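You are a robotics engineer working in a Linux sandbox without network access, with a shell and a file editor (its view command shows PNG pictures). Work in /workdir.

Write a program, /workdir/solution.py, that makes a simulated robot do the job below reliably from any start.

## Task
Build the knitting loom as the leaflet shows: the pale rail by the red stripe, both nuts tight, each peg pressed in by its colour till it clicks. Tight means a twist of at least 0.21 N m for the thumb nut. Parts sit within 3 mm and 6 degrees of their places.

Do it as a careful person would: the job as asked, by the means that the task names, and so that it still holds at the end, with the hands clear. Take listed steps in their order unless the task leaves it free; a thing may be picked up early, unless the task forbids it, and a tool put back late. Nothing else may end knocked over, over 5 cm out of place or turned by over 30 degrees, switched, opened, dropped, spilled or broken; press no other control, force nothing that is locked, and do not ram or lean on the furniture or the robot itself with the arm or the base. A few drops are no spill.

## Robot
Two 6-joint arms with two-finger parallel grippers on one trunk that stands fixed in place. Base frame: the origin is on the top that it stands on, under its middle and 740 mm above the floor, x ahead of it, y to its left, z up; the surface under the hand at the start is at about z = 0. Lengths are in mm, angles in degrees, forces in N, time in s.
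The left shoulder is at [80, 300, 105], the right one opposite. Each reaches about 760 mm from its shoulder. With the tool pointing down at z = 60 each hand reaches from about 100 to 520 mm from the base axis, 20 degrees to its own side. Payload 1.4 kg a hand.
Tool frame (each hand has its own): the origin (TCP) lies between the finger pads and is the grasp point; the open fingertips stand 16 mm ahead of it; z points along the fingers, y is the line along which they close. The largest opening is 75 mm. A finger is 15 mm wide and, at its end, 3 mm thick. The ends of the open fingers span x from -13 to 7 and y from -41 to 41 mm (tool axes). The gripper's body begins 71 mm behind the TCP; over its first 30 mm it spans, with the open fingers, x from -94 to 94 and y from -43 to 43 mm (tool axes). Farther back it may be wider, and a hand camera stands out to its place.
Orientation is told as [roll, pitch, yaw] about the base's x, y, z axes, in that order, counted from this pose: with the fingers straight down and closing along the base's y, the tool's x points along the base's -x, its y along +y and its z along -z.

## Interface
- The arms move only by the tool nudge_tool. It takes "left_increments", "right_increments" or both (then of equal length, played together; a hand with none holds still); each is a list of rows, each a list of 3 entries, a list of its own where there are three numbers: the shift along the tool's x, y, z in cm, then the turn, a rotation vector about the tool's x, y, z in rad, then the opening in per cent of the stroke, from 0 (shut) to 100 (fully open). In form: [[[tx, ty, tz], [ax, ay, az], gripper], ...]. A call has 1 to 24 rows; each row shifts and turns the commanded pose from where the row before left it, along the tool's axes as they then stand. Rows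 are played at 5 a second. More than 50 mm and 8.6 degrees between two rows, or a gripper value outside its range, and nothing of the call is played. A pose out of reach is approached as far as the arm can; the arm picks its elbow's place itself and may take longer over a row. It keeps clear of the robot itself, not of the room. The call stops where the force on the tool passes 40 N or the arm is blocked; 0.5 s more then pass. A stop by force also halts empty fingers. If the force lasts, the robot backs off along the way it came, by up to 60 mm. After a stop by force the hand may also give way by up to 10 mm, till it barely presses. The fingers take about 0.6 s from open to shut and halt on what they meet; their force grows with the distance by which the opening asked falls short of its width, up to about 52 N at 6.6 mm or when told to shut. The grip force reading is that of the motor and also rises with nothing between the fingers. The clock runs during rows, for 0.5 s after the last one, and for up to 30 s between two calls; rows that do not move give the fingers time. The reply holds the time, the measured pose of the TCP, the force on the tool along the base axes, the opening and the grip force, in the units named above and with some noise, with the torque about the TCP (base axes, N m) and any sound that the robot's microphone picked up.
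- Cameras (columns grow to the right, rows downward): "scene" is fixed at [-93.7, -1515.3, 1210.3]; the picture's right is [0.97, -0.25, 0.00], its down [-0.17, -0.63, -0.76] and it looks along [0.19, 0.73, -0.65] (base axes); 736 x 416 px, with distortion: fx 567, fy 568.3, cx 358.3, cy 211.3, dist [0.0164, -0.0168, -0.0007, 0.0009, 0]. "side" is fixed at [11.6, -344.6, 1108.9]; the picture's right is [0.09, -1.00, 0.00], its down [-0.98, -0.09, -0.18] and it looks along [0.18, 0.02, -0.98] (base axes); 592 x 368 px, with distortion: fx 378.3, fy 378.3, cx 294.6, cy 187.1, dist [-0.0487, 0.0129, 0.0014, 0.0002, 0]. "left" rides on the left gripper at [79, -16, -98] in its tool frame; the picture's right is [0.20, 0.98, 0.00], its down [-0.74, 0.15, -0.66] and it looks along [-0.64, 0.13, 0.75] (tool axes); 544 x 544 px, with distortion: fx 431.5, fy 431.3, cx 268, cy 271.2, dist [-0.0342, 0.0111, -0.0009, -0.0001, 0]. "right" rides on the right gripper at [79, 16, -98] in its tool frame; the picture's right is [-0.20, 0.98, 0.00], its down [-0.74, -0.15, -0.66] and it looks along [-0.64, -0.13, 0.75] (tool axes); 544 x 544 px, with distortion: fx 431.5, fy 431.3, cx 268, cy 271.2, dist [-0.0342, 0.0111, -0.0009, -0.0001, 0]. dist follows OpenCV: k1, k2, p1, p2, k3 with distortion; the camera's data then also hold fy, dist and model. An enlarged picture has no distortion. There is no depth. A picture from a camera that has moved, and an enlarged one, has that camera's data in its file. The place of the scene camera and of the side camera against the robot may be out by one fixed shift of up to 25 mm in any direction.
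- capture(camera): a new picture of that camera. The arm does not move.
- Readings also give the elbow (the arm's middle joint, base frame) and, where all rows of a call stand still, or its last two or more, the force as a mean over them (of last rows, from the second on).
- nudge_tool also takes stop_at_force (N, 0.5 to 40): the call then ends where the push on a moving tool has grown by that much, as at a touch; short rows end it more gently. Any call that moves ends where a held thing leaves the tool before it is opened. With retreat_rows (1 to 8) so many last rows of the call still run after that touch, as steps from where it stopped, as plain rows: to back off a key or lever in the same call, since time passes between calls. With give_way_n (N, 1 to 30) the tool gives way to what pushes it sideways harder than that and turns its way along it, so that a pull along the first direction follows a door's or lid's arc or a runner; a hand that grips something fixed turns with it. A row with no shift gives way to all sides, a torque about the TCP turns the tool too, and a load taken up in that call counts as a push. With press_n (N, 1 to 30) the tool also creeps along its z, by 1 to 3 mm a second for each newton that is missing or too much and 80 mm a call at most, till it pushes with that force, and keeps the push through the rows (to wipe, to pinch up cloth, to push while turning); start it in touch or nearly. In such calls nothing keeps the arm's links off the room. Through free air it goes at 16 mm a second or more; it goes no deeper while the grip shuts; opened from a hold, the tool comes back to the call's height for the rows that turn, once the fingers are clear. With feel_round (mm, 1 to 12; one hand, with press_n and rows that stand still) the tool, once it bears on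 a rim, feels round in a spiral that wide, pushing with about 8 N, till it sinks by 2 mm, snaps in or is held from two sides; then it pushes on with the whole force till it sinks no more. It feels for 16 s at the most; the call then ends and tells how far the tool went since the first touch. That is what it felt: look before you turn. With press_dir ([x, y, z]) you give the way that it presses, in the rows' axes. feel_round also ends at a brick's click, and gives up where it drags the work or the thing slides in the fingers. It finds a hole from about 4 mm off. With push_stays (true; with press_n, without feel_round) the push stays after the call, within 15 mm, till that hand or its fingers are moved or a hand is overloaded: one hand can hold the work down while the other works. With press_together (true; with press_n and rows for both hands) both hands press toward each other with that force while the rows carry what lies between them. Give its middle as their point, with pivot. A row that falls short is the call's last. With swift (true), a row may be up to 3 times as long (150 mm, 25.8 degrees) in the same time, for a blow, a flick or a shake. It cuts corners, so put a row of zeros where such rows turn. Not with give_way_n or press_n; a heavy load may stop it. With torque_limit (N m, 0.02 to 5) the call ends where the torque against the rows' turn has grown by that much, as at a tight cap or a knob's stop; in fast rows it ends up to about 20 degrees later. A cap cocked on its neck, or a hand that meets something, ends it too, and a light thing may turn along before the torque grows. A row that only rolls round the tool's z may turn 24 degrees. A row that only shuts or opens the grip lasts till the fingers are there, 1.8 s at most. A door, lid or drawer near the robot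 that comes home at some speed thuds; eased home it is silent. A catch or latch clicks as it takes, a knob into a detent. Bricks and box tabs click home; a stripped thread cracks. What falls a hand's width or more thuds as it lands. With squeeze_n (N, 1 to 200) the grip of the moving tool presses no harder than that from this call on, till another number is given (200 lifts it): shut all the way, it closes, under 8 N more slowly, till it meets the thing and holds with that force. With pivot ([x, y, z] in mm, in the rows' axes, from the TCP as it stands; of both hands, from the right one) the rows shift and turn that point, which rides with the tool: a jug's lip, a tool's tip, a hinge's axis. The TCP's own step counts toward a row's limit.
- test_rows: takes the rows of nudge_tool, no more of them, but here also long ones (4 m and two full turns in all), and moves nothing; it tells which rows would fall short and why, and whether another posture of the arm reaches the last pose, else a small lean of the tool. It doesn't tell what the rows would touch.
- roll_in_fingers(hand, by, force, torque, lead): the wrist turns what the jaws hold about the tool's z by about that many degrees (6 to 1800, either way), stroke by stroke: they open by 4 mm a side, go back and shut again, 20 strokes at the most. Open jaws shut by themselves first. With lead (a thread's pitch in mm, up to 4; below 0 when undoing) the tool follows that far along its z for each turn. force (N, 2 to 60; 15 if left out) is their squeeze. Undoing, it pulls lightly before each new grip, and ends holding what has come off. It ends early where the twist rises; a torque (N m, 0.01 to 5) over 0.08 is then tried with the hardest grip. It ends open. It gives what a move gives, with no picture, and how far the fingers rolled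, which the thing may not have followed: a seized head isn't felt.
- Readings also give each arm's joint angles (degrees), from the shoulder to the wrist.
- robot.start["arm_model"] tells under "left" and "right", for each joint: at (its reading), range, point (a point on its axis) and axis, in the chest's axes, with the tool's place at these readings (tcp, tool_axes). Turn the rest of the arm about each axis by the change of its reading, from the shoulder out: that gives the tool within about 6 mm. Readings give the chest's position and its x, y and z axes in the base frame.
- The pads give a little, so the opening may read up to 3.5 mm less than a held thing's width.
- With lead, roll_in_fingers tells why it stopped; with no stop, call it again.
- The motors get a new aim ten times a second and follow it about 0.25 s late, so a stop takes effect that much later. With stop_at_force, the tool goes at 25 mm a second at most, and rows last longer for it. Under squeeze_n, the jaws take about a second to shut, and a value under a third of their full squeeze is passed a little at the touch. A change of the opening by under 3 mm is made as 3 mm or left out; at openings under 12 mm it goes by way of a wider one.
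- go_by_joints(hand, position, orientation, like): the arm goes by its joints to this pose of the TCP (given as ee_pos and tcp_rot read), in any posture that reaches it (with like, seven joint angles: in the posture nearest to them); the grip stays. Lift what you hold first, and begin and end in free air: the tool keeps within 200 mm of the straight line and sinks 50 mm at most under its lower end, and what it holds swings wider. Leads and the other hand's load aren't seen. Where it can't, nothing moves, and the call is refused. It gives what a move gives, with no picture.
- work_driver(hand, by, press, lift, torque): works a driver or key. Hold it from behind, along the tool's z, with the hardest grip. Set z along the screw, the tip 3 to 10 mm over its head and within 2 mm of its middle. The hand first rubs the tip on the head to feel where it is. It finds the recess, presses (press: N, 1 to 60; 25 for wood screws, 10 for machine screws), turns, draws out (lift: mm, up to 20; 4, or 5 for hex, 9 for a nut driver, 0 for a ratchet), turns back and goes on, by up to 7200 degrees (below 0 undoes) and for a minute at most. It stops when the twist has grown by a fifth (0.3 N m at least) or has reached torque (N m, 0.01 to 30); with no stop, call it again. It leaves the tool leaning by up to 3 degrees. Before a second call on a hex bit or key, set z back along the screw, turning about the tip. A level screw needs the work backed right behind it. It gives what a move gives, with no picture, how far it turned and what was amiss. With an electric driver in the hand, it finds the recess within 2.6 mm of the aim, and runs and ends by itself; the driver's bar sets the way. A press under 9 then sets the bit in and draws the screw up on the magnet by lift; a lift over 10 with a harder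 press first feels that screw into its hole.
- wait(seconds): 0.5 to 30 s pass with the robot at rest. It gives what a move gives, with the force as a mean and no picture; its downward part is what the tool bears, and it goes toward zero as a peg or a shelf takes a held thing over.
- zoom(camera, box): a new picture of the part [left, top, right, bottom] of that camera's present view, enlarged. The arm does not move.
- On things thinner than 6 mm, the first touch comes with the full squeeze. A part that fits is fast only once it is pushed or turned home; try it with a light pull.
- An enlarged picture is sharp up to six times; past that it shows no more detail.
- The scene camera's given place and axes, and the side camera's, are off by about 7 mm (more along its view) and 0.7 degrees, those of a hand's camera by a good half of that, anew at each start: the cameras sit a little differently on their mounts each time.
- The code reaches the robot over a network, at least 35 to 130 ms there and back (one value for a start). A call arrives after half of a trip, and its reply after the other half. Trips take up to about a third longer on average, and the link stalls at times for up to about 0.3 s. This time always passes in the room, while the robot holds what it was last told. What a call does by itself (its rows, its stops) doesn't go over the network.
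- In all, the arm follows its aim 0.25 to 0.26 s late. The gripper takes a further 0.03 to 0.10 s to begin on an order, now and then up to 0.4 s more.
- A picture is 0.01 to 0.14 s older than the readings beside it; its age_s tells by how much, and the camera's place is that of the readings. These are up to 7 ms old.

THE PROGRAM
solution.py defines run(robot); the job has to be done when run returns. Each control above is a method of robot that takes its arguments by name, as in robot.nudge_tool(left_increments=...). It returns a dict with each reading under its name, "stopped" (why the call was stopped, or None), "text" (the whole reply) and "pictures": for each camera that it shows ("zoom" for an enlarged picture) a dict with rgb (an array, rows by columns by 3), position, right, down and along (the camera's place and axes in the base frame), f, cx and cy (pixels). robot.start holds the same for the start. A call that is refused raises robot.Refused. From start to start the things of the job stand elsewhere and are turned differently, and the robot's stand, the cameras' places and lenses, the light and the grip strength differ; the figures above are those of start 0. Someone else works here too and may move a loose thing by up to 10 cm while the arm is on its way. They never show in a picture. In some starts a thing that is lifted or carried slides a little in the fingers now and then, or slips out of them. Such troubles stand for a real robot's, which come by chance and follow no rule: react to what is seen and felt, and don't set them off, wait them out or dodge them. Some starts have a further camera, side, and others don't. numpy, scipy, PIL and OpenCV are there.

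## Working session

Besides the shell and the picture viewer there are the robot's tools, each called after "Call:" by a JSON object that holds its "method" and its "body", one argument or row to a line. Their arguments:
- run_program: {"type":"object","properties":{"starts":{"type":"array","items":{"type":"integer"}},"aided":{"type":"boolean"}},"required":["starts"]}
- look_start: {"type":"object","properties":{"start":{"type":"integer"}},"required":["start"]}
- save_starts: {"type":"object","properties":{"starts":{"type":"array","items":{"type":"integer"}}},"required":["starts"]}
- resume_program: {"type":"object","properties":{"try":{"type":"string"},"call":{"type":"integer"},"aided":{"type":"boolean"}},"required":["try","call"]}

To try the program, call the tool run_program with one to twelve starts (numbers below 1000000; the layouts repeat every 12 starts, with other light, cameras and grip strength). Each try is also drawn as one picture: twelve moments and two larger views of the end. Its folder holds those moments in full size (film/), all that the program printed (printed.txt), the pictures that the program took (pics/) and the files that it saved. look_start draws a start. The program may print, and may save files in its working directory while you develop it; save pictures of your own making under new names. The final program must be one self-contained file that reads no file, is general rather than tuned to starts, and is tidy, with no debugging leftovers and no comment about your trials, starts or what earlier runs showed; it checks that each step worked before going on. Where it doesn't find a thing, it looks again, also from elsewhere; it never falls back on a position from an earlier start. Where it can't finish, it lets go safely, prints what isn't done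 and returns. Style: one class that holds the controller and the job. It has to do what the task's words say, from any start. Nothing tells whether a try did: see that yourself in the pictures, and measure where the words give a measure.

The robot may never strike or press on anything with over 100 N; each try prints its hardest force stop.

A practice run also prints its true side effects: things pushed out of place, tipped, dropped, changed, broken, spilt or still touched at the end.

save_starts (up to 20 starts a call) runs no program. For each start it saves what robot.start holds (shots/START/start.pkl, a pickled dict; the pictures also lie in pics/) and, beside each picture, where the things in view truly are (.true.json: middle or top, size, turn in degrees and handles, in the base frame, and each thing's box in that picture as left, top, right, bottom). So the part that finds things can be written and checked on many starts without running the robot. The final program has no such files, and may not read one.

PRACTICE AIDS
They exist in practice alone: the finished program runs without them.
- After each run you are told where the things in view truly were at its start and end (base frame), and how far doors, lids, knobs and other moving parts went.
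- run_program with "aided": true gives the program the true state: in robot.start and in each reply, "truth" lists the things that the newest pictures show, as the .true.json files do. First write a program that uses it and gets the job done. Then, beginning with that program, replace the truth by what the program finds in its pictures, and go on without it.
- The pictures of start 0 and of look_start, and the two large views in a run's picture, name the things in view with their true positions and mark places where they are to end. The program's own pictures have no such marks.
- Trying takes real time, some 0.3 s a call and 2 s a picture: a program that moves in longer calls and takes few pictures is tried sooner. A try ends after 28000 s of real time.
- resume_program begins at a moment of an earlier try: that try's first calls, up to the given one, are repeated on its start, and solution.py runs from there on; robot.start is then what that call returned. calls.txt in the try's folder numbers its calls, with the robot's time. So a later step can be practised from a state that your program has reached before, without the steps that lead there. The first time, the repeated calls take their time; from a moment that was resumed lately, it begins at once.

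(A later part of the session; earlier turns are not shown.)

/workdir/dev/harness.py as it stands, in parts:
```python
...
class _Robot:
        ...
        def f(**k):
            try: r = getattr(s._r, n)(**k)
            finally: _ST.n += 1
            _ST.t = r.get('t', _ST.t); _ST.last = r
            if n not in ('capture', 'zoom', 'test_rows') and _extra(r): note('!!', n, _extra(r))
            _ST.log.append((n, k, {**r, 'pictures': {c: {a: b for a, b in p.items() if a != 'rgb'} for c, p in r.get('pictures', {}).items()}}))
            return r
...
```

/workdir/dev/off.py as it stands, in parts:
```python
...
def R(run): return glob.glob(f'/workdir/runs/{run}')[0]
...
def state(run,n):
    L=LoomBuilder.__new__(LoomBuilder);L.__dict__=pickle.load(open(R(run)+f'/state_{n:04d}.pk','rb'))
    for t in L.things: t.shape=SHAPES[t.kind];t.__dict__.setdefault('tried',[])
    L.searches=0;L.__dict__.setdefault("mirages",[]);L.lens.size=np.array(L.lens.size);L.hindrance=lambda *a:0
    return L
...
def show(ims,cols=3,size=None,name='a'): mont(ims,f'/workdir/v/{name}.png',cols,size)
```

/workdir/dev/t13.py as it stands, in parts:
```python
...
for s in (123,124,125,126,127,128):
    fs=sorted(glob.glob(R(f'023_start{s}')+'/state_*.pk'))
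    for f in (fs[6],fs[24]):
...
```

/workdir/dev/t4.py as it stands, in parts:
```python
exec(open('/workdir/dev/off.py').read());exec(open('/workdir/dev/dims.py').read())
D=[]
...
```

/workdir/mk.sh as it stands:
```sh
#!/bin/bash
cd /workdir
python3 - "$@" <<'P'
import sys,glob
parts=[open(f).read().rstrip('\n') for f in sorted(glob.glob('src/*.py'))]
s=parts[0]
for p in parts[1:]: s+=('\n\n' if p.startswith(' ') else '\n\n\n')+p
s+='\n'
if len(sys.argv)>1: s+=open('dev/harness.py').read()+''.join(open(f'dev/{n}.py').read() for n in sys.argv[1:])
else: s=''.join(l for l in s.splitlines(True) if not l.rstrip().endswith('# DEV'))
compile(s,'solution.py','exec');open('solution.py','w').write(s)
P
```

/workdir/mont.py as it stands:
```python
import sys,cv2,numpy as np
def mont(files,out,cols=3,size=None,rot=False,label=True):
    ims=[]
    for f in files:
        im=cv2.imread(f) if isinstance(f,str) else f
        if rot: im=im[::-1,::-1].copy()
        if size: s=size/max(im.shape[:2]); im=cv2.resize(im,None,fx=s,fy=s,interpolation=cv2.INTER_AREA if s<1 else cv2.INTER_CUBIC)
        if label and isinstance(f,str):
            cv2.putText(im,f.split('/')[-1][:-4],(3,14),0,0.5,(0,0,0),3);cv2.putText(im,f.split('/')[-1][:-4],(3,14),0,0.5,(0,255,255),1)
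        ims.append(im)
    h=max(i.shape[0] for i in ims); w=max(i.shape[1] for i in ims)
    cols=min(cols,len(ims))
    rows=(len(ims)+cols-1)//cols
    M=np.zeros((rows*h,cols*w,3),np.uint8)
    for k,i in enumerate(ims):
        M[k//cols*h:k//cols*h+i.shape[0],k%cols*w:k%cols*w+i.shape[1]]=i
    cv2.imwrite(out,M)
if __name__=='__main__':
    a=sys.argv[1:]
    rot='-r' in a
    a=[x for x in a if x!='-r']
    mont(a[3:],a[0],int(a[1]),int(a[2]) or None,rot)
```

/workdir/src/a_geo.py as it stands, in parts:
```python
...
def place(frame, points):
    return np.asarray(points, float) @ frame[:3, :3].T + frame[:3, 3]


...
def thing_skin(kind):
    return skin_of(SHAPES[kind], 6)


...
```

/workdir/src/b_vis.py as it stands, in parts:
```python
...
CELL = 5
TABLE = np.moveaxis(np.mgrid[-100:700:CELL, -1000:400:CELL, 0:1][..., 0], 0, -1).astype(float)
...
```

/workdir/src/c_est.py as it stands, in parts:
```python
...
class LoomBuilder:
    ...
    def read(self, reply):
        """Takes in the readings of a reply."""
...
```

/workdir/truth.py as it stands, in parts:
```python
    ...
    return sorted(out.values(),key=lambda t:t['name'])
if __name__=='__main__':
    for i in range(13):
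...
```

View /workdir/runs/039_start226/film.png

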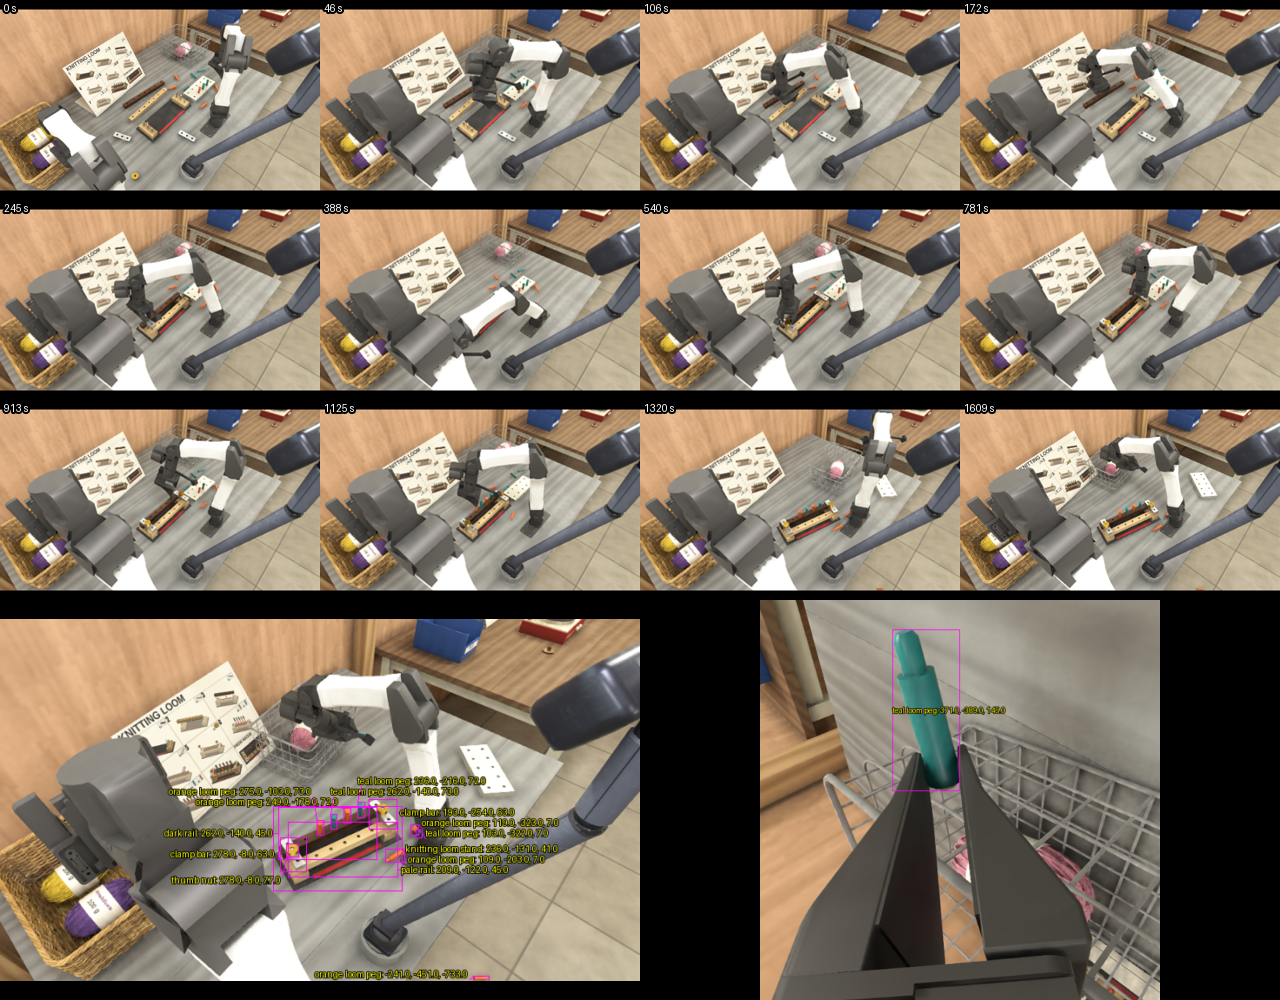

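```bash
cd /workdir && ls runs/039_start226/pics/*.png | sed 's/.*\///' | sort -n | tail -42 | tr '\n' ' '; python3 mont.py v/a.png 4 400 $(ls runs/039_start226/pics/*.png | awk -F/ '{split($NF,a,"_"); if (a[1]+0>=920) print a[1], $0}' | sort -n | head -12 | cut -d' ' -f2); awk '$2>1105 && $2<1240' runs/039_start226/calls.txt | tr '\n' ';'
```

```text
744_right.png 747_right.png 751_right.png 752_zoom.png 770_right.png 784_right.png 785_zoom.png 789_right.png 795_right.png 798_right.png 801_right.png 802_zoom.png 823_right.png 837_right.png 838_zoom.png 843_right.png 844_zoom.png 848_right.png 867_right.png 868_zoom.png 873_right.png 879_right.png 882_right.png 892_right.png 894_right.png 897_right.png 898_zoom.png 920_right.png 955_right.png 956_zoom.png 1046_right.png 1047_zoom.png 1052_right.png 1164_right.png 1165_zoom.png 1169_right.png 1175_right.png 1185_right.png 1197_right.png 1198_zoom.png 1202_right.png 1208_right.png 829 1105.5 s nudge_tool;830 1106.8 s nudge_tool;831 1108.0 s nudge_tool;832 1109.2 s nudge_tool;833 1110.2 s nudge_tool;834 1111.7 s nudge_tool;835 1113.0 s nudge_tool;836 1114.0 s nudge_tool;837 1114.0 s capture;838 1118.2 s nudge_tool;839 1118.2 s capture;840 1119.6 s nudge_tool;841 1121.9 s nudge_tool;842 1122.0 s capture;843 1122.4 s zoom;844 1125.0 s nudge_tool;845 1127.4 s nudge_tool;846 1129.8 s nudge_tool;847 1132.2 s nudge_tool;848 1133.0 s nudge_tool;849 1133.8 s nudge_tool;850 1134.8 s nudge_tool;851 1135.5 s nudge_tool;852 1136.3 s nudge_tool;853 1137.1 s nudge_tool;854 1137.8 s nudge_tool;855 1138.6 s nudge_tool;856 1139.4 s nudge_tool;857 1140.1 s nudge_tool;858 1140.9 s nudge_tool;859 1141.7 s nudge_tool;860 1142.4 s nudge_tool;861 1143.2 s nudge_tool;862 1144.4 s nudge_tool;863 1145.5 s nudge_tool;864 1145.6 s capture;865 1146.2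 s test_rows;866 1146.9 s test_rows;867 1149.3 s test_rows;868 1150.0 s test_rows;869 1151.3 s test_rows;870 1155.7 s nudge_tool;871 1155.7 s test_rows;872 1157.2 s test_rows;873 1158.5 s nudge_tool;874 1158.6 s test_rows;875 1158.7 s test_rows;876 1159.8 s test_rows;877 1160.0 s test_rows;878 1169.2 s nudge_tool;879 1171.5 s nudge_tool;880 1172.6 s nudge_tool;881 1173.7 s nudge_tool;882 1174.4 s nudge_tool;883 1174.6 s test_rows;884 1175.3 s test_rows;885 1175.5 s test_rows;886 1177.9 s test_rows;887 1178.6 s test_rows;888 1179.9 s test_rows;889 1184.2 s nudge_tool;890 1184.3 s test_rows;891 1185.8 s test_rows;892 1187.1 s nudge_tool;893 1187.2 s test_rows;894 1187.4 s test_rows;895 1188.9 s test_rows;896 1190.1 s test_rows;897 1194.3 s nudge_tool;898 1194.3 s capture;899 1194.9 s zoom;900 1196.4 s nudge_tool;901 1197.7 s test_rows;902 1199.4 s nudge_tool;903 1200.5 s nudge_tool;904 1201.5 s nudge_tool;905 1201.7 s test_rows;906 1202.4 s test_rows;907 1204.7 s test_rows;908 1205.4 s test_rows;909 1205.5 s test_rows;910 1206.8 s test_rows;911 1211.3 s nudge_tool;912 1211.4 s test_rows;913 1212.8 s test_rows;914 1214.1 s nudge_tool;915 1214.2 s test_rows;916 1217.5 s nudge_tool;917 1218.7 s nudge_tool;918 1219.6 s nudge_tool;919 1221.3 s nudge_tool;920 1222.5 s nudge_tool;921 1223.5 s nudge_tool;922 1224.2 s nudge_tool;923 1224.4 s test_rows;924 1225.1 s test_rows;925 1227.3 s test_rows;926 1228.0 s test_rows;927 1228.3 s test_rows;928 1229.6 s test_rows;929 1234.2 s nudge_tool;930 1234.3 s test_rows;931 1235.7 s test_rows;932 1237.2 s nudge_tool;933 1237.3 s test_rows;934 1237.6 s test_rows;935 1239.0 s nudge_tool;936 1239.1 s test_rows;
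```

View /workdir/v/a.png

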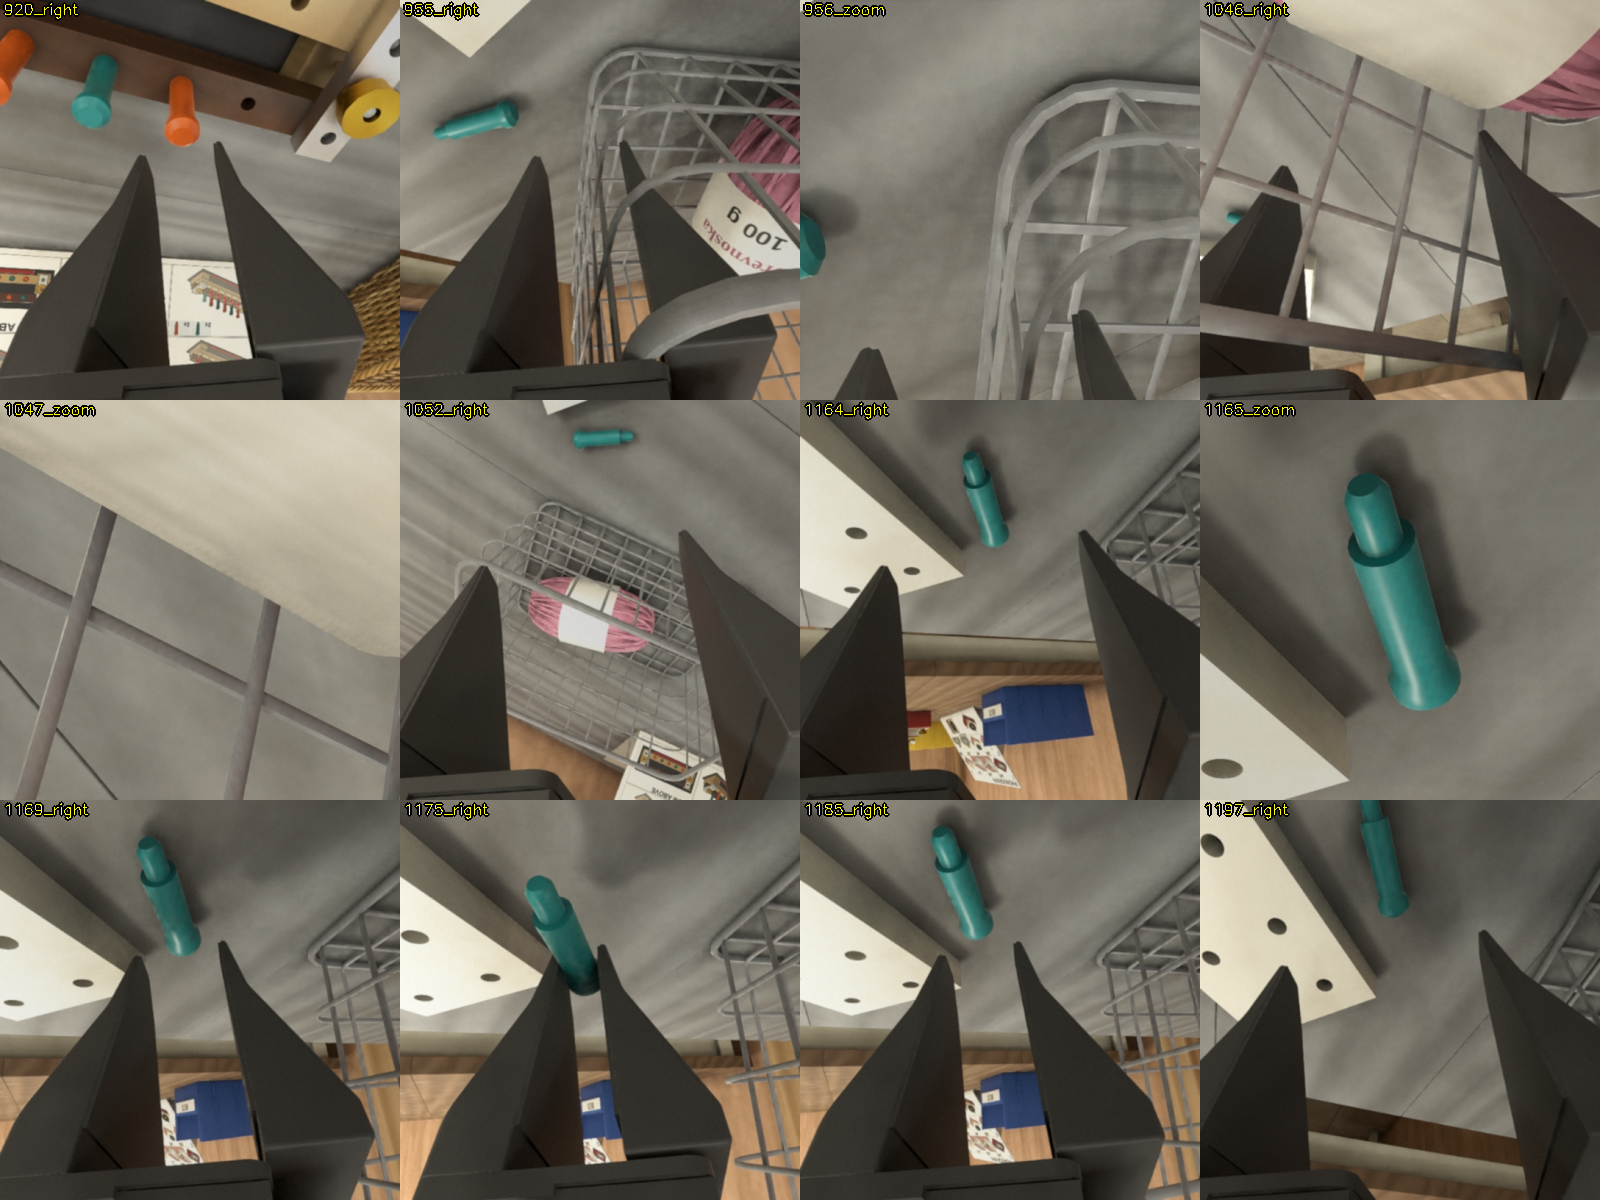

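```bash
cd /workdir && cp solution.py final_039.keep && ls runs/039_start226/pics/*.png | sed 's/.*\///' | sort -n | head -34 | tr '\n' ' '; python3 mont.py v/a.png 4 400 $(ls runs/039_start226/pics/*_right.png | awk -F/ '{split($NF,a,"_"); print a[1], $0}' | sort -n | cut -d' ' -f2 | sed -n '10,13p;22p') runs/039_start226/pics/{837_right,843_right,848_right,867_right,873_right,879_right}.png $(ls runs/039_start226/pics/000_s*.png | head -1); cat runs/039_start226/pics/955_right.json; cat dev/harness.py | head -50; cat dev/full.py nt.sh
```

```text
000_left.png 000_right.png 000_scene.png 000_side.png 004_right.png 007_right.png 009_right.png 012_right.png 014_right.png 017_right.png 019_right.png 022_right.png 024_right.png 027_right.png 029_right.png 032_right.png 034_right.png 036_right.png 039_right.png 041_right.png 043_right.png 046_right.png 048_right.png 050_right.png 053_right.png 055_right.png 058_right.png 060_right.png 077_right.png 078_zoom.png 086_right.png 093_right.png 096_right.png 099_right.png {"position": [242.2, -468.7, 146.8], "right": [0.5446, 0.8331, 0.0968], "down": [0.3388, -0.3241, 0.8832], "along": [0.7671, -0.4482, -0.4588], "f": 431.5, "cx": 268.0, "cy": 271.2, "fy": 431.3, "dist": [-0.0342, 0.0111, -0.0009, -0.0001, 0], "model": "radial", "age_s": 0.122}

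import pickle as _pk, os as _os, time as _tm, traceback as _tb
np.set_printoptions(precision=2, suppress=True, linewidth=200)
_LOG = open('notes.txt', 'w'); _ST = Record(n=0, t=0.0, v=0, log=[], last=None)
def note(*a):
    print(f'[{_ST.n} t{_ST.t:.0f}]', *[round(float(x), 2) if isinstance(x, (float, np.floating)) else x for x in a], file=_LOG, flush=True)
def _extra(r):
    return [l for l in r['text'].split('\n') if not l.startswith(('left_', 'right_', 'chest', 't:', 'right joints allow', 'stops so far'))]
class _Robot:
    def __init__(s, r): s._r = r; s.start = r.start; s.Refused = r.Refused
    def __getattr__(s, n):
        def f(**k):
            try: r = getattr(s._r, n)(**k)
            finally: _ST.n += 1
            _ST.t = r.get('t', _ST.t); _ST.last = r
            if n not in ('capture', 'zoom', 'test_rows') and _extra(r): note('!!', n, _extra(r))
            _ST.log.append((n, k, {**r, 'pictures': {c: {a: b for a, b in p.items() if a != 'rgb'} for c, p in r.get('pictures', {}).items()}}))
            return r
        return f
def _draw(w):
    im = np.clip(w.rgb[..., ::-1] * 255, 0, 255).astype(np.uint8).copy(); T = []
    for k, f, C, nt in getattr(w, 'fits', []):
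        if f.count:
            U = project(Record(camera=C, f=w.f, centre=w.centre), f.points)
            for u, g in zip(U, f.good): cv2.circle(im, (int(u[0] * 8), int(u[1] * 8)), 6, ((255, 200, 0) if nt else (0, 255, 0)) if g else (255, 0, 255), -1, cv2.LINE_AA, 3)
            T.append((f'{k[:2]}{f.count}/{f.share:.2f}', np.array(im.shape[1::-1]) - U.mean(0)))
    im = im[::-1, ::-1].copy()
    for t, u in T:
        for c, th in (((0, 0, 0), 3), ((0, 255, 255), 1)): cv2.putText(im, t, (int(u[0]) - 30, int(u[1]) + 22), 0, .42, c, th)
    return im
def _record(self, view):
    _os.makedirs('ov', exist_ok=True); _ST.v += 1
    cv2.imwrite(f'ov_{_ST.n:04d}_{_ST.v:03d}.jpg', _draw(view)); view.fits = []
def _trace(self, view, item, sighting, nt=''):
    view.__dict__.setdefault('fits', []).append((item.kind, sighting, view.camera.copy(), nt))
def _snap(self):
    _pk.dump({k: v for k, v in self.__dict__.items() if k not in ('robot', 'shot', 'reply', 'trouble')}, open(f'state_{_ST.n:04d}.pk', 'wb'))
LoomBuilder.record, LoomBuilder.trace, LoomBuilder.snap = _record, _trace, _snap
def _off(self, goal):
    G = goal.parent.pose @ goal.local; A = unit(self.hand.pose[:2, :2].T); d = (self.held.pose - G)[:3, 3]
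    return np.r_[A @ d[:2], d[2], 57.3 * A @ (self.held.pose - G)[:2, 2]]
LoomBuilder.off = _off
def truth(*words):
    return [(t['name'][:8], t['centre'], t['yaw'], t['tilt']) for t in (_ST.last.get('truth') or []) if any(w in t['name'] for w in words)]
def run(robot):
    t0 = _tm.process_time()
    try: main(_Robot(robot))
    except Exception: note(_tb.format_exc()); print(_tb.format_exc()[-700:])
    finally: note('cpu', _tm.process_time() - t0); _pk.dump(_ST.log, open('log.pkl', 'wb'))
def main(robot):
    LoomBuilder(robot).build()
#!/bin/bash
awk -v a=$2 -v b=$3 '{n=substr($1,2)+0} n>=a&&n<=b' runs/$1/notes.txt | grep -v -E "\] ==" | sed -E 's/ +/ /g; s/ t[0-9]+\]//; s/namespace//; s/np.float64//; s/array//' | cut -c1-${4:-140}
```

View /workdir/v/a.png

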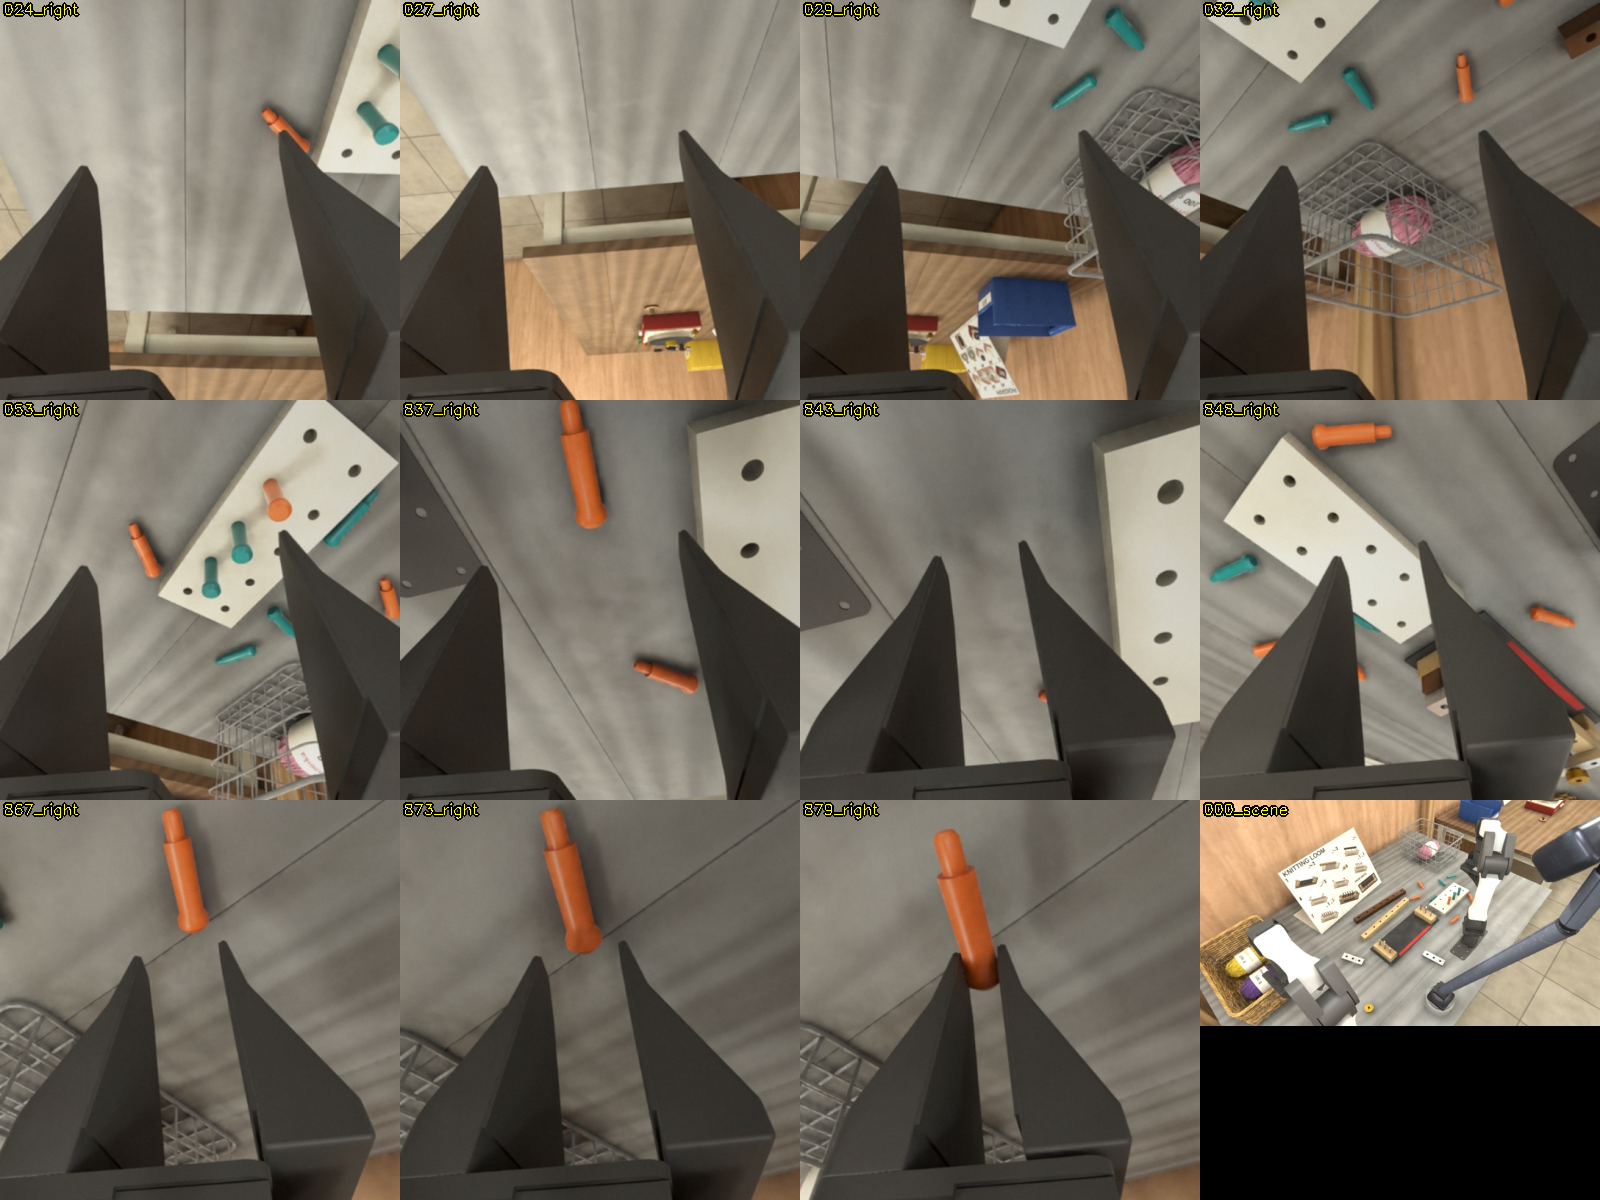

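```bash
cd /workdir && ./mk.sh full; cat dev/off.py | head -40; python3 mont.py v/a.png 4 400 $(ls runs/039_start227/pics/*.png | awk -F/ '{split($NF,a,"_"); print a[1], $0}' | sort -n | tail -24 | head -12 | cut -d' ' -f2); tail -n 175 runs/039_start227/calls.txt | head -60 | tr '\n' ';'
```

```text
import os
os.environ['OMP_NUM_THREADS']='1';os.environ['OPENBLAS_NUM_THREADS']='1'
import sys,time,pickle,glob,json
sys.path.insert(0,'/workdir')
from mont import mont
exec(''.join(open(f).read()+'\n' for f in sorted(glob.glob('/workdir/src/*.py'))))
os.makedirs('/tmp/off',exist_ok=True);os.chdir('/tmp/off')
exec(open('/workdir/dev/harness.py').read())
cv2.setNumThreads(1)
def R(run): return glob.glob(f'/workdir/runs/{run}')[0]
def loadlog(run):
    log=pickle.load(open(R(run)+'/log.pkl','rb'))
    files=sorted([f for f in glob.glob(R(run)+'/pics/*.png') if not os.path.basename(f).startswith('000_')],key=lambda f:int(os.path.basename(f).split('_')[0]));i=0
    for n,k,r in log:
        for p in r['pictures'].values(): p['file']=files[i] if i<len(files) else None;i+=1
    return log
def state(run,n):
    L=LoomBuilder.__new__(LoomBuilder);L.__dict__=pickle.load(open(R(run)+f'/state_{n:04d}.pk','rb'))
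    for t in L.things: t.shape=SHAPES[t.kind];t.__dict__.setdefault('tried',[])
    L.searches=0;L.__dict__.setdefault("mirages",[]);L.lens.size=np.array(L.lens.size);L.hindrance=lambda *a:0
    return L
def viewat(L,log,n,read=True):
    p=dict(list(log[n-1][2]['pictures'].values())[0]);p['rgb']=cv2.imread(p['file'])[...,::-1].copy()
    w=developed(p,L.grey);w.reply=[r for _,_,r in log[:n] if 'right_ee_pos' in r][-1]
    if read: L.read(w.reply)
    w.camera=L.camera.pose;return w
def show(ims,cols=3,size=None,name='a'): mont(ims,f'/workdir/v/{name}.png',cols,size)
1057 1358.2 s test_rows;1058 1358.3 s test_rows;1059 1358.5 s test_rows;1060 1358.7 s test_rows;1061 1358.9 s test_rows;1062 1359.1 s test_rows;1063 1359.3 s test_rows;1064 1359.5 s test_rows;1065 1359.8 s test_rows;1066 1360.4 s test_rows;1067 1367.0 s nudge_tool;1068 1368.6 s nudge_tool;1069 1369.6 s nudge_tool;1070 1370.4 s nudge_tool;1071 1371.2 s nudge_tool;1072 1372.1 s nudge_tool;1073 1373.3 s nudge_tool;1074 1373.4 s capture;1075 1375.8 s test_rows;1076 1376.7 s test_rows;1077 1376.8 s test_rows;1078 1378.2 s nudge_tool;1079 1378.3 s test_rows;1080 1384.7 s nudge_tool;1081 1385.8 s nudge_tool;1082 1385.9 s capture;1083 1386.2 s zoom;1084 1387.3 s nudge_tool;1085 1388.5 s nudge_tool;1086 1390.9 s nudge_tool;1087 1393.2 s nudge_tool;1088 1393.3 s capture;1089 1394.4 s nudge_tool;1090 1395.6 s nudge_tool;1091 1396.4 s nudge_tool;1092 1397.6 s nudge_tool;1093 1398.8 s nudge_tool;1094 1398.9 s capture;1095 1400.0 s test_rows;1096 1407.7 s nudge_tool;1097 1412.3 s nudge_tool;1098 1412.4 s capture;1099 1413.9 s nudge_tool;1100 1414.8 s nudge_tool;1101 1416.2 s nudge_tool;1102 1417.4 s nudge_tool;1103 1418.6 s nudge_tool;1104 1419.6 s nudge_tool;1105 1420.6 s nudge_tool;1106 1422.0 s nudge_tool;1107 1423.0 s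 nudge_tool;1108 1423.0 s capture;1109 1430.1 s nudge_tool;1110 1430.2 s capture;1111 1431.8 s nudge_tool;1112 1434.2 s nudge_tool;1113 1436.6 s nudge_tool;1114 1436.7 s capture;1115 1437.2 s zoom;1116 1440.0 s nudge_tool;
```

Call:
{"method": "run_program", "body": {
  "starts": [226,227],
  "aided": false
}}

```text
start 226: the program ran to its end; ended at 1774 s after 1398 calls; force stops 0; side effects: none; picture: runs/040_start226/film.png
truly, at the start (base frame, mm): knitting loom stand middle [280.0, -150.0, 41.0], turned -90.0 degrees; pale rail middle [403.0, -155.0, 11.0], turned -88.0 degrees; dark rail middle [478.0, -195.0, 11.0], turned 84.0 degrees; clamp bar middle [119.0, -127.0, 7.0], turned 99.0 degrees; clamp bar middle [352.0, 89.0, 7.0], turned -68.0 degrees; orange loom peg middle [171.0, -350.0, 7.0], turned 85.0 degrees; teal loom peg middle [323.0, -396.0, 7.0], turned 93.0 degrees; orange loom peg middle [243.0, -408.0, 34.0], turned 90.0 degrees; teal loom peg middle [364.0, -526.0, 7.0], turned 53.0 degrees; orange loom peg middle [187.0, -521.0, 7.0], turned -148.0 degrees; teal loom peg middle [243.0, -450.0, 34.0], turned 90.0 degrees; orange loom peg middle [393.0, -345.0, 7.0], turned 67.0 degrees; teal loom peg middle [352.0, -604.0, 7.0], turned -114.0 degrees; orange loom peg middle [430.0, -437.0, 7.0], turned 153.0 degrees; teal loom peg middle [243.0, -492.0, 34.0], turned 90.0 degrees; thumb nut middle [163.0, 180.0, 8.0], turned 153.0 degrees
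truly, at the end (base frame, mm): knitting loom stand middle [280.0, -150.0, 41.0], turned -90.0 degrees; pale rail middle [252.0, -150.0, 45.0], turned -90.0 degrees; dark rail middle [308.0, -151.0, 45.0], turned 90.0 degrees; clamp bar middle [280.0, -20.0, 63.0], turned 90.0 degrees; clamp bar middle [280.0, -280.0, 63.0], turned -90.0 degrees; orange loom peg middle [308.0, -191.0, 73.0], turned -140.0 degrees; teal loom peg middle [252.0, -190.0, 72.0], turned -144.0 degrees; orange loom peg middle [308.0, -111.0, 73.0], turned -170.0 degrees; teal loom peg middle [308.0, -231.0, 72.0], turned -161.0 degrees; orange loom peg middle [252.0, -230.0, 72.0], turned -161.0 degrees; teal loom peg middle [308.0, -151.0, 73.0], turned 170.0 degrees; orange loom peg middle [252.0, -150.0, 72.0], turned -177.0 degrees; teal loom peg middle [252.0, -110.0, 73.0], turned -123.0 degrees; orange loom peg middle [252.0, -70.0, 73.0], turned -137.0 degrees; teal loom peg middle [308.0, -71.0, 72.0], turned -147.0 degrees; thumb nut middle [281.0, -20.0, 77.0], turned 166.0 degrees
The left thumb nut is tight at 0.33 N m.
The right thumb nut is tight at 0.39 N m.
Setback: stopped in row 3 (right hand): the held thing left the tool; the commanded pose is now the measured one
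Setback: a orange part has moved
The loom is built.

start 227: the program ran to its end; ended at 1589 s after 1239 calls; force stops 0; side effects: none; picture: runs/040_start227/film.png
truly, at the start (base frame, mm): knitting loom stand middle [280.0, -150.0, 41.0], turned -90.0 degrees; pale rail middle [408.0, -187.0, 11.0], turned -88.0 degrees; dark rail middle [473.0, -135.0, 11.0], turned 93.0 degrees; clamp bar middle [169.0, 82.0, 7.0], turned -165.0 degrees; clamp bar middle [346.0, 85.0, 7.0], turned 86.0 degrees; orange loom peg middle [132.0, -185.0, 7.0], turned 85.0 degrees; teal loom peg middle [411.0, -403.0, 7.0], turned 83.0 degrees; orange loom peg middle [158.0, -372.0, 7.0], turned -4.0 degrees; teal loom peg middle [288.0, -492.0, 34.0], turned 90.0 degrees; orange loom peg middle [262.0, -596.0, 7.0], turned -85.0 degrees; teal loom peg middle [87.0, -422.0, 7.0], turned 162.0 degrees; orange loom peg middle [344.0, -336.0, 7.0], turned 138.0 degrees; teal loom peg middle [422.0, -508.0, 7.0], turned -89.0 degrees; orange loom peg middle [288.0, -450.0, 34.0], turned 90.0 degrees; teal loom peg middle [96.0, -499.0, 7.0], turned -90.0 degrees; thumb nut middle [64.0, 140.0, 8.0], turned -83.0 degrees
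truly, at the end (base frame, mm): knitting loom stand middle [280.0, -150.0, 41.0], turned -90.0 degrees; pale rail middle [252.0, -151.0, 45.0], turned -90.0 degrees; dark rail middle [308.0, -151.0, 45.0], turned 90.0 degrees; clamp bar middle [279.0, -20.0, 63.0], turned 90.0 degrees; clamp bar middle [279.0, -279.0, 63.0], turned 90.0 degrees; orange loom peg middle [252.0, -71.0, 72.0], turned -104.0 degrees; teal loom peg middle [308.0, -71.0, 73.0], turned -126.0 degrees; orange loom peg middle [252.0, -231.0, 73.0], turned -179.0 degrees; teal loom peg middle [308.0, -231.0, 72.0], turned 172.0 degrees; orange loom peg middle [252.0, -150.0, 74.0], turned -136.0 degrees; teal loom peg middle [308.0, -151.0, 72.0], turned -157.0 degrees; teal loom peg middle [252.0, -190.0, 73.0], turned -162.0 degrees; teal loom peg middle [252.0, -110.0, 72.0], turned -157.0 degrees; thumb nut middle [280.0, -20.0, 77.0], turned 49.0 degrees; thumb nut middle [280.0, -280.0, 77.0], turned -134.0 degrees; peg holder middle [266.0, -450.0, 9.0], turned -90.0 degrees
The left thumb nut is tight at 0.34 N m.
Setback: a nut part has moved
The right thumb nut is tight at 0.38 N m.
Setback: the held part doesn't show in the fingers
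The loom is built.
```

```bash
cd /workdir && cp final_039.keep solution.py; grep -h "TROUBLE\|pick teal" runs/040_start226/notes.txt | cut -c1-260 | head -20
```

```text
[617 t801] pick teal [ 229.59 -495.76   34.14] 0.08 namespace(spot=array([ 0.,  0., 51.]), width=16, opening=30, heading=280, lean=8, skew=0, cant=0, direct=True, cost=0.0)
[732 t940] pick teal [ 230.56 -453.83   34.06] 0.02 namespace(spot=array([ 0.,  0., 51.]), width=16, opening=30, heading=300, lean=8, skew=0, cant=0, direct=True, cost=0.0)
[797 t1024] TROUBLE stopped in row 3 (right hand): the held thing left the tool; the commanded pose is now the measured one
[882 t1127] pick teal [ 350.71 -531.8     6.7 ] 5.97 namespace(spot=array([ 0.,  0., 51.]), width=16, opening=30, heading=180, lean=15, skew=0, cant=0, direct=False, cost=0.5)
[921 t1179] pick teal [ 335.13 -529.78    6.85] 1.85 namespace(spot=array([ 0.,  0., 51.]), width=16, opening=30, heading=0, lean=0, skew=0, cant=0, direct=True, cost=0.0)
[1041 t1336] pick teal [ 337.72 -609.71    6.86] 6.17 namespace(spot=array([ 0.,  0., 34.]), width=12.5, opening=26.5, heading=180, lean=0, skew=0, cant=0, direct=False, cost=0.0)
[1080 t1391] pick teal [ 294.52 -648.34    6.86] 2.16 namespace(spot=array([ 0.,  0., 51.]), width=16, opening=30, heading=0, lean=0, skew=0, cant=0, direct=True, cost=0.0)
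[1153 t1500] TROUBLE a orange part has moved
[1216 t1576] pick teal [ 310.85 -400.97    6.9 ] 7.22 namespace(spot=array([ 0. ,  3.5, 28. ]), width=56, opening=70, heading=90, lean=0, skew=0, cant=0, direct=False, cost=2.166666666666667)
[1253 t1616] pick teal [ 346.62 -384.32    6.84] 1.17 namespace(spot=array([ 0.,  0., 51.]), width=16, opening=30, heading=0, lean=0, skew=0, cant=0, direct=True, cost=0.0)
```

```bash
cd /workdir && grep "!!\|STEP\|TROUBLE" runs/040_start227/notes.txt | cut -c1-170 | tail -22; a=$(grep "STEP peg 3 of the pale" runs/040_start227/notes.txt | sed 's/^\[\([0-9]*\).*/\1/'); ./nt.sh 040_start227 $((a+55)) 1239 150 | head -90
```

```text
[410 t523] TROUBLE a nut part has moved
[584 t743] STEP peg 1 of the dark rail
[633 t796] !! nudge_tool ['heard: snap']
[637 t800] STEP peg 2 of the dark rail
[676 t848] !! nudge_tool ['heard: snap']
[680 t852] STEP peg 3 of the dark rail
[738 t927] !! nudge_tool ['heard: snap']
[742 t930] STEP peg 4 of the dark rail
[799 t1004] !! nudge_tool ['heard: snap']
[803 t1007] STEP peg 5 of the dark rail
[862 t1089] !! nudge_tool ['heard: snap']
[866 t1092] STEP peg 1 of the pale rail
[920 t1161] !! nudge_tool ['heard: snap']
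[924 t1164] STEP peg 2 of the pale rail
[980 t1237] !! nudge_tool ['heard: snap']
[984 t1240] STEP peg 3 of the pale rail
[1007 t1269] TROUBLE the held part doesn't show in the fingers
[1038 t1314] !! nudge_tool ['heard: snap']
[1042 t1318] STEP peg 4 of the pale rail
[1140 t1443] !! nudge_tool ['heard: snap']
[1144 t1446] STEP peg 5 of the pale rail
[1234 t1580] !! nudge_tool ['heard: snap']
[1042 left orange True True [-0.07 0.02 1.52 -0.14 0.07 0. ]
[1042 STEP peg 4 of the pale rail
[1045 pick teal [ 90.42 -495.54 6.77] 5.0 (spot=([ 0., 0., 51.]), width=16, opening=30, heading=180, lean=0, skew=0, cant=0, direct=False, cost=0.0)
[1059 at grip [ 0.39 0.05 0.23 -0.14 -0.1 0.17] [-0.4, 0.2, 2.6]
[1062 held 14.4 [-0.73 -0.15 9.68] [ 1. -0. -0.04]
[1076 place risk 1.63
[1076 put down [ 73.08 -511.02 17.67]
[1087 pick teal [ 96.06 -509.6 6.85] 1.5 (spot=([ 0., 0., 51.]), width=16, opening=30, heading=0, lean=0, skew=0, cant=0, direct=True, cost=0.0)
[1101 at grip [-0.15 -0.46 -0.59 0.09 0.02 0.18] [-0.8, 0.4, 2.1]
[1104 held 14.4 [ 0.99 -0.01 8.71] [-1. 0.05 -0.05]
[1108 swivel [40. 0. 0.] [1.03 0.01 8.64] [-1. 0.05 -0.06]
[1111 sw [ 1.35 -1.52 -1.54 -0.09 0.06 -0.22] 15.2 [4.8, 0.9, -0.9]
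[1112 sw [ 1.06 -0.53 -1.68 -0.21 -0.41 -0.01] 15.2 [1.4, -0.3, -3.1]
[1113 sw [ 2.17 -1.36 -2.58 -0.05 -0.39 -0.09] 15.2 [5.1, 1.7, 1.2]
[1114 sw [ 3.88 -0.87 -2.22 -0.09 -0.97 -0.17] 15.2 [5.7, 1.5, 0.8]
[1115 sw [ 7.03 -0.63 -0.91 -0.08 -1.67 -0.16] 15.2 [5.9, 0.3, 0.5]
[1116 sw [ 2.13 -2.5 0.12 -0.67 -0.39 0.37] 15.2 [-4.7, -1.2, -1.9]
[1118 swivelled 14.4 [0.69 0.14 9.54] [-0.03 0.06 -1. ]
[1120 surprise teal hand 23.33 93 0.96 [-7.68 -6.98 2.02 -7.09 8.19 0.43]
[1120 attempt 0 [0. 0.]
[1132 in teal [ 0.54 0.3 9.71 -0.14 0.06] 1.2
[1133 in teal [ 0.38 0.56 8.6 -0.14 0.06] 3.2
[1134 press 6.6 [ 0.4 0.16 6.9 -0.13 0.16] [-0.17 -0.43 0.03] 5.9
[1135 press 5.1 [ 0.42 -0.69 6.21 -0.23 0.16] [-0.36 -0.64 0.07] 8.1
[1136 press 3.6 [ 0.46 -0.21 5.21 -0.23 0.17] [-0.51 -0.26 0.11] 10.0
[1137 press 2.1 [ 0.34 -0.51 4.01 -0.23 0.17] [-0.68 -0.22 0.15] 14.8
[1138 press 0.6 [ 0.34 -0.53 2.2 -0.23 0.17] [-0.77 0.04 0.18] 12.5
[1139 press -0.9 [ 0.24 0.7 1.19 -0.24 0.17] [-0.86 0.3 0.2 ] 12.9
[1140 !! nudge_tool ['heard: snap']
[1140 press -2.4 [ 0.37 -0.5 -0.22 -0.13 0.26] [-0.88 -0.29 0.2 ] 16.1
[1144 left teal True True [-0.07 0.01 0.9 -0.28 -0.16 -0. ]
[1144 STEP peg 5 of the pale rail
[1148 pick orange [ 126.15 -182.31 6.89] 5.95 (spot=([ 0., 0., 34.]), width=12.5, opening=26.5, heading=180, lean=-28, skew=0, cant=0, direct=False, c
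[1161 at grip [ 0. 0.24 1.04 -0.14 0.3 0.37] [0.6, 2.4, 6.4]
[1164 held 11.4 [-1.41 -0.05 11.98] [ 0.9 -0. 0.45]
[1169 place risk 2.52
[1169 put down [ 151.84 -109.59 19.05]
[1180 pick orange [ 154.66 -111.02 6.85] 1.11 (spot=([ 0., 0., 51.]), width=16, opening=30, heading=0, lean=0, skew=0, cant=0, direct=True, cost=0.0)
[1194 at grip [ 0.2 -0.72 -0.75 -0.08 -0.06 -0.13] [-1.1, -0.1, 2.5]
[1197 held 14.4 [ 0.29 -0.07 8.34] [-1. -0.01 -0.06]
[1201 swivel [-40. 0. 0.] [ 0.2 -0.1 8.42] [-1. -0.01 -0.06]
[1204 sw [-0.68 1.5 -0.66 0.14 0.02 -0.45] 15.2 [5.5, 3.5, 0.1]
[1205 sw [-0.34 2.15 -1.32 0.31 -0.14 -0.61] 15.2 [-0.1, -1.0, -3.0]
[1206 sw [ 1.56 1.42 -1.27 0.47 -0.33 -0.65] 15.2 [5.6, 1.9, 0.0]
[1207 sw [ 3.1 1.79 -1.66 0.42 -0.82 -0.4 ] 15.2 [5.4, 1.4, -0.2]
[1208 sw [ 3.99 2.3 -1.34 0.52 -1.43 -0.38] 15.2 [5.4, 1.2, 0.8]
[1209 sw [ 1.8 -1.22 -0.48 -0.13 -0.61 0.03] 15.2 [-4.8, -2.6, -2.1]
[1211 swivelled 14.4 [ 0. -0.27 8.76] [-0.15 -0.01 -0.99]
[1213 surprise teal pale 61.81 103 0.81 [ 0.96 0.54 -0.72 -1.93 1.24 -0.01]
[1213 attempt 0 [0. 0.]
[1227 in orange [ 0.18 0.25 9.78 -0.05 -0.04] 2.3
[1228 in orange [ 0.25 -0.61 7.29 -0.05 -0.05] 3.2
[1229 press 5.29 [ 0.48 0.47 5.56 0.15 -0.05] [-0.15 0.45 0.02] 10.1
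[1230 press 3.79 [ 0.55 -0.37 4.77 0.15 -0.05] [-0.57 0.16 0.08] 12.0
[1231 press 2.29 [ 0.51 0.17 4.06 0.15 -0.05] [-1.04 0.45 0.14] 12.9
[1232 press 0.79 [ 0.52 0.37 3.56 0.05 -0.05] [-1.49 0.36 0.2 ] 14.7
[1233 press -0.71 [ 0.26 0.04 1.57 0.05 -0.05] [-1.87 0.14 0.25] 12.3
[1234 !! nudge_tool ['heard: snap']
[1234 press -2.21 [ 0.56 -0.46 0.09 -0.15 -0.04] [-2.08 0.14 0.28] 12.8
[1238 surprise orange pale 66.94 64 0.92 [ 0.92 0.51 0.57 -0.25 0.21 0.02]
[1238 surprise teal pale 22.83 108 0.82 [-0.28 -0.58 -0.05 0.26 -0.21 0. ]
[1238 left orange True True [ 0.04 0.07 0.7 0.12 -0.07 -0. ]
[1239 cpu 225.48
```

```bash
cd /workdir && ls runs/040_start226/state_* | head -3; cat > dev/t40.py <<'P'
exec(open('/workdir/dev/off.py').read())
def mapim(L):
    im=np.full((*L.clutter.shape,3),255,np.uint8)
    im[L.clutter<25]=(200,230,255); im[L.clutter<=0]=(0,0,200)
    im=cv2.resize(im,None,fx=3,fy=3,interpolation=0)
    for t in L.things:
        c=(place(t.pose,thing_skin(t.kind))-TABLE[0,0])[:,1::-1]/CELL*3
        cv2.polylines(im,[cv2.convexHull(c.astype(np.int32))],True,(0,120,0),1)
    return im[::-1,::-1].copy()
if __name__=='__main__':
    ims=[]
    for run in sys.argv[1:]:
        n=sorted(int(f[-7:-3]) for f in glob.glob(R(run)+'/state_*.pk')); n=[x for x in n if x>30][0]
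        im=mapim(state(run,n)); cv2.putText(im,run,(5,470),0,0.8,(0,0,0),2); ims.append(im)
    show(ims,3,530)
P
python3 dev/t40.py 040_start226 035_start202 033_start190 $(cd runs; ls -d *_start178 *_start166 *_start154 | head -3)
```

```text
runs/040_start226/state_0000.pk
runs/040_start226/state_0001.pk
runs/040_start226/state_0049.pk
```

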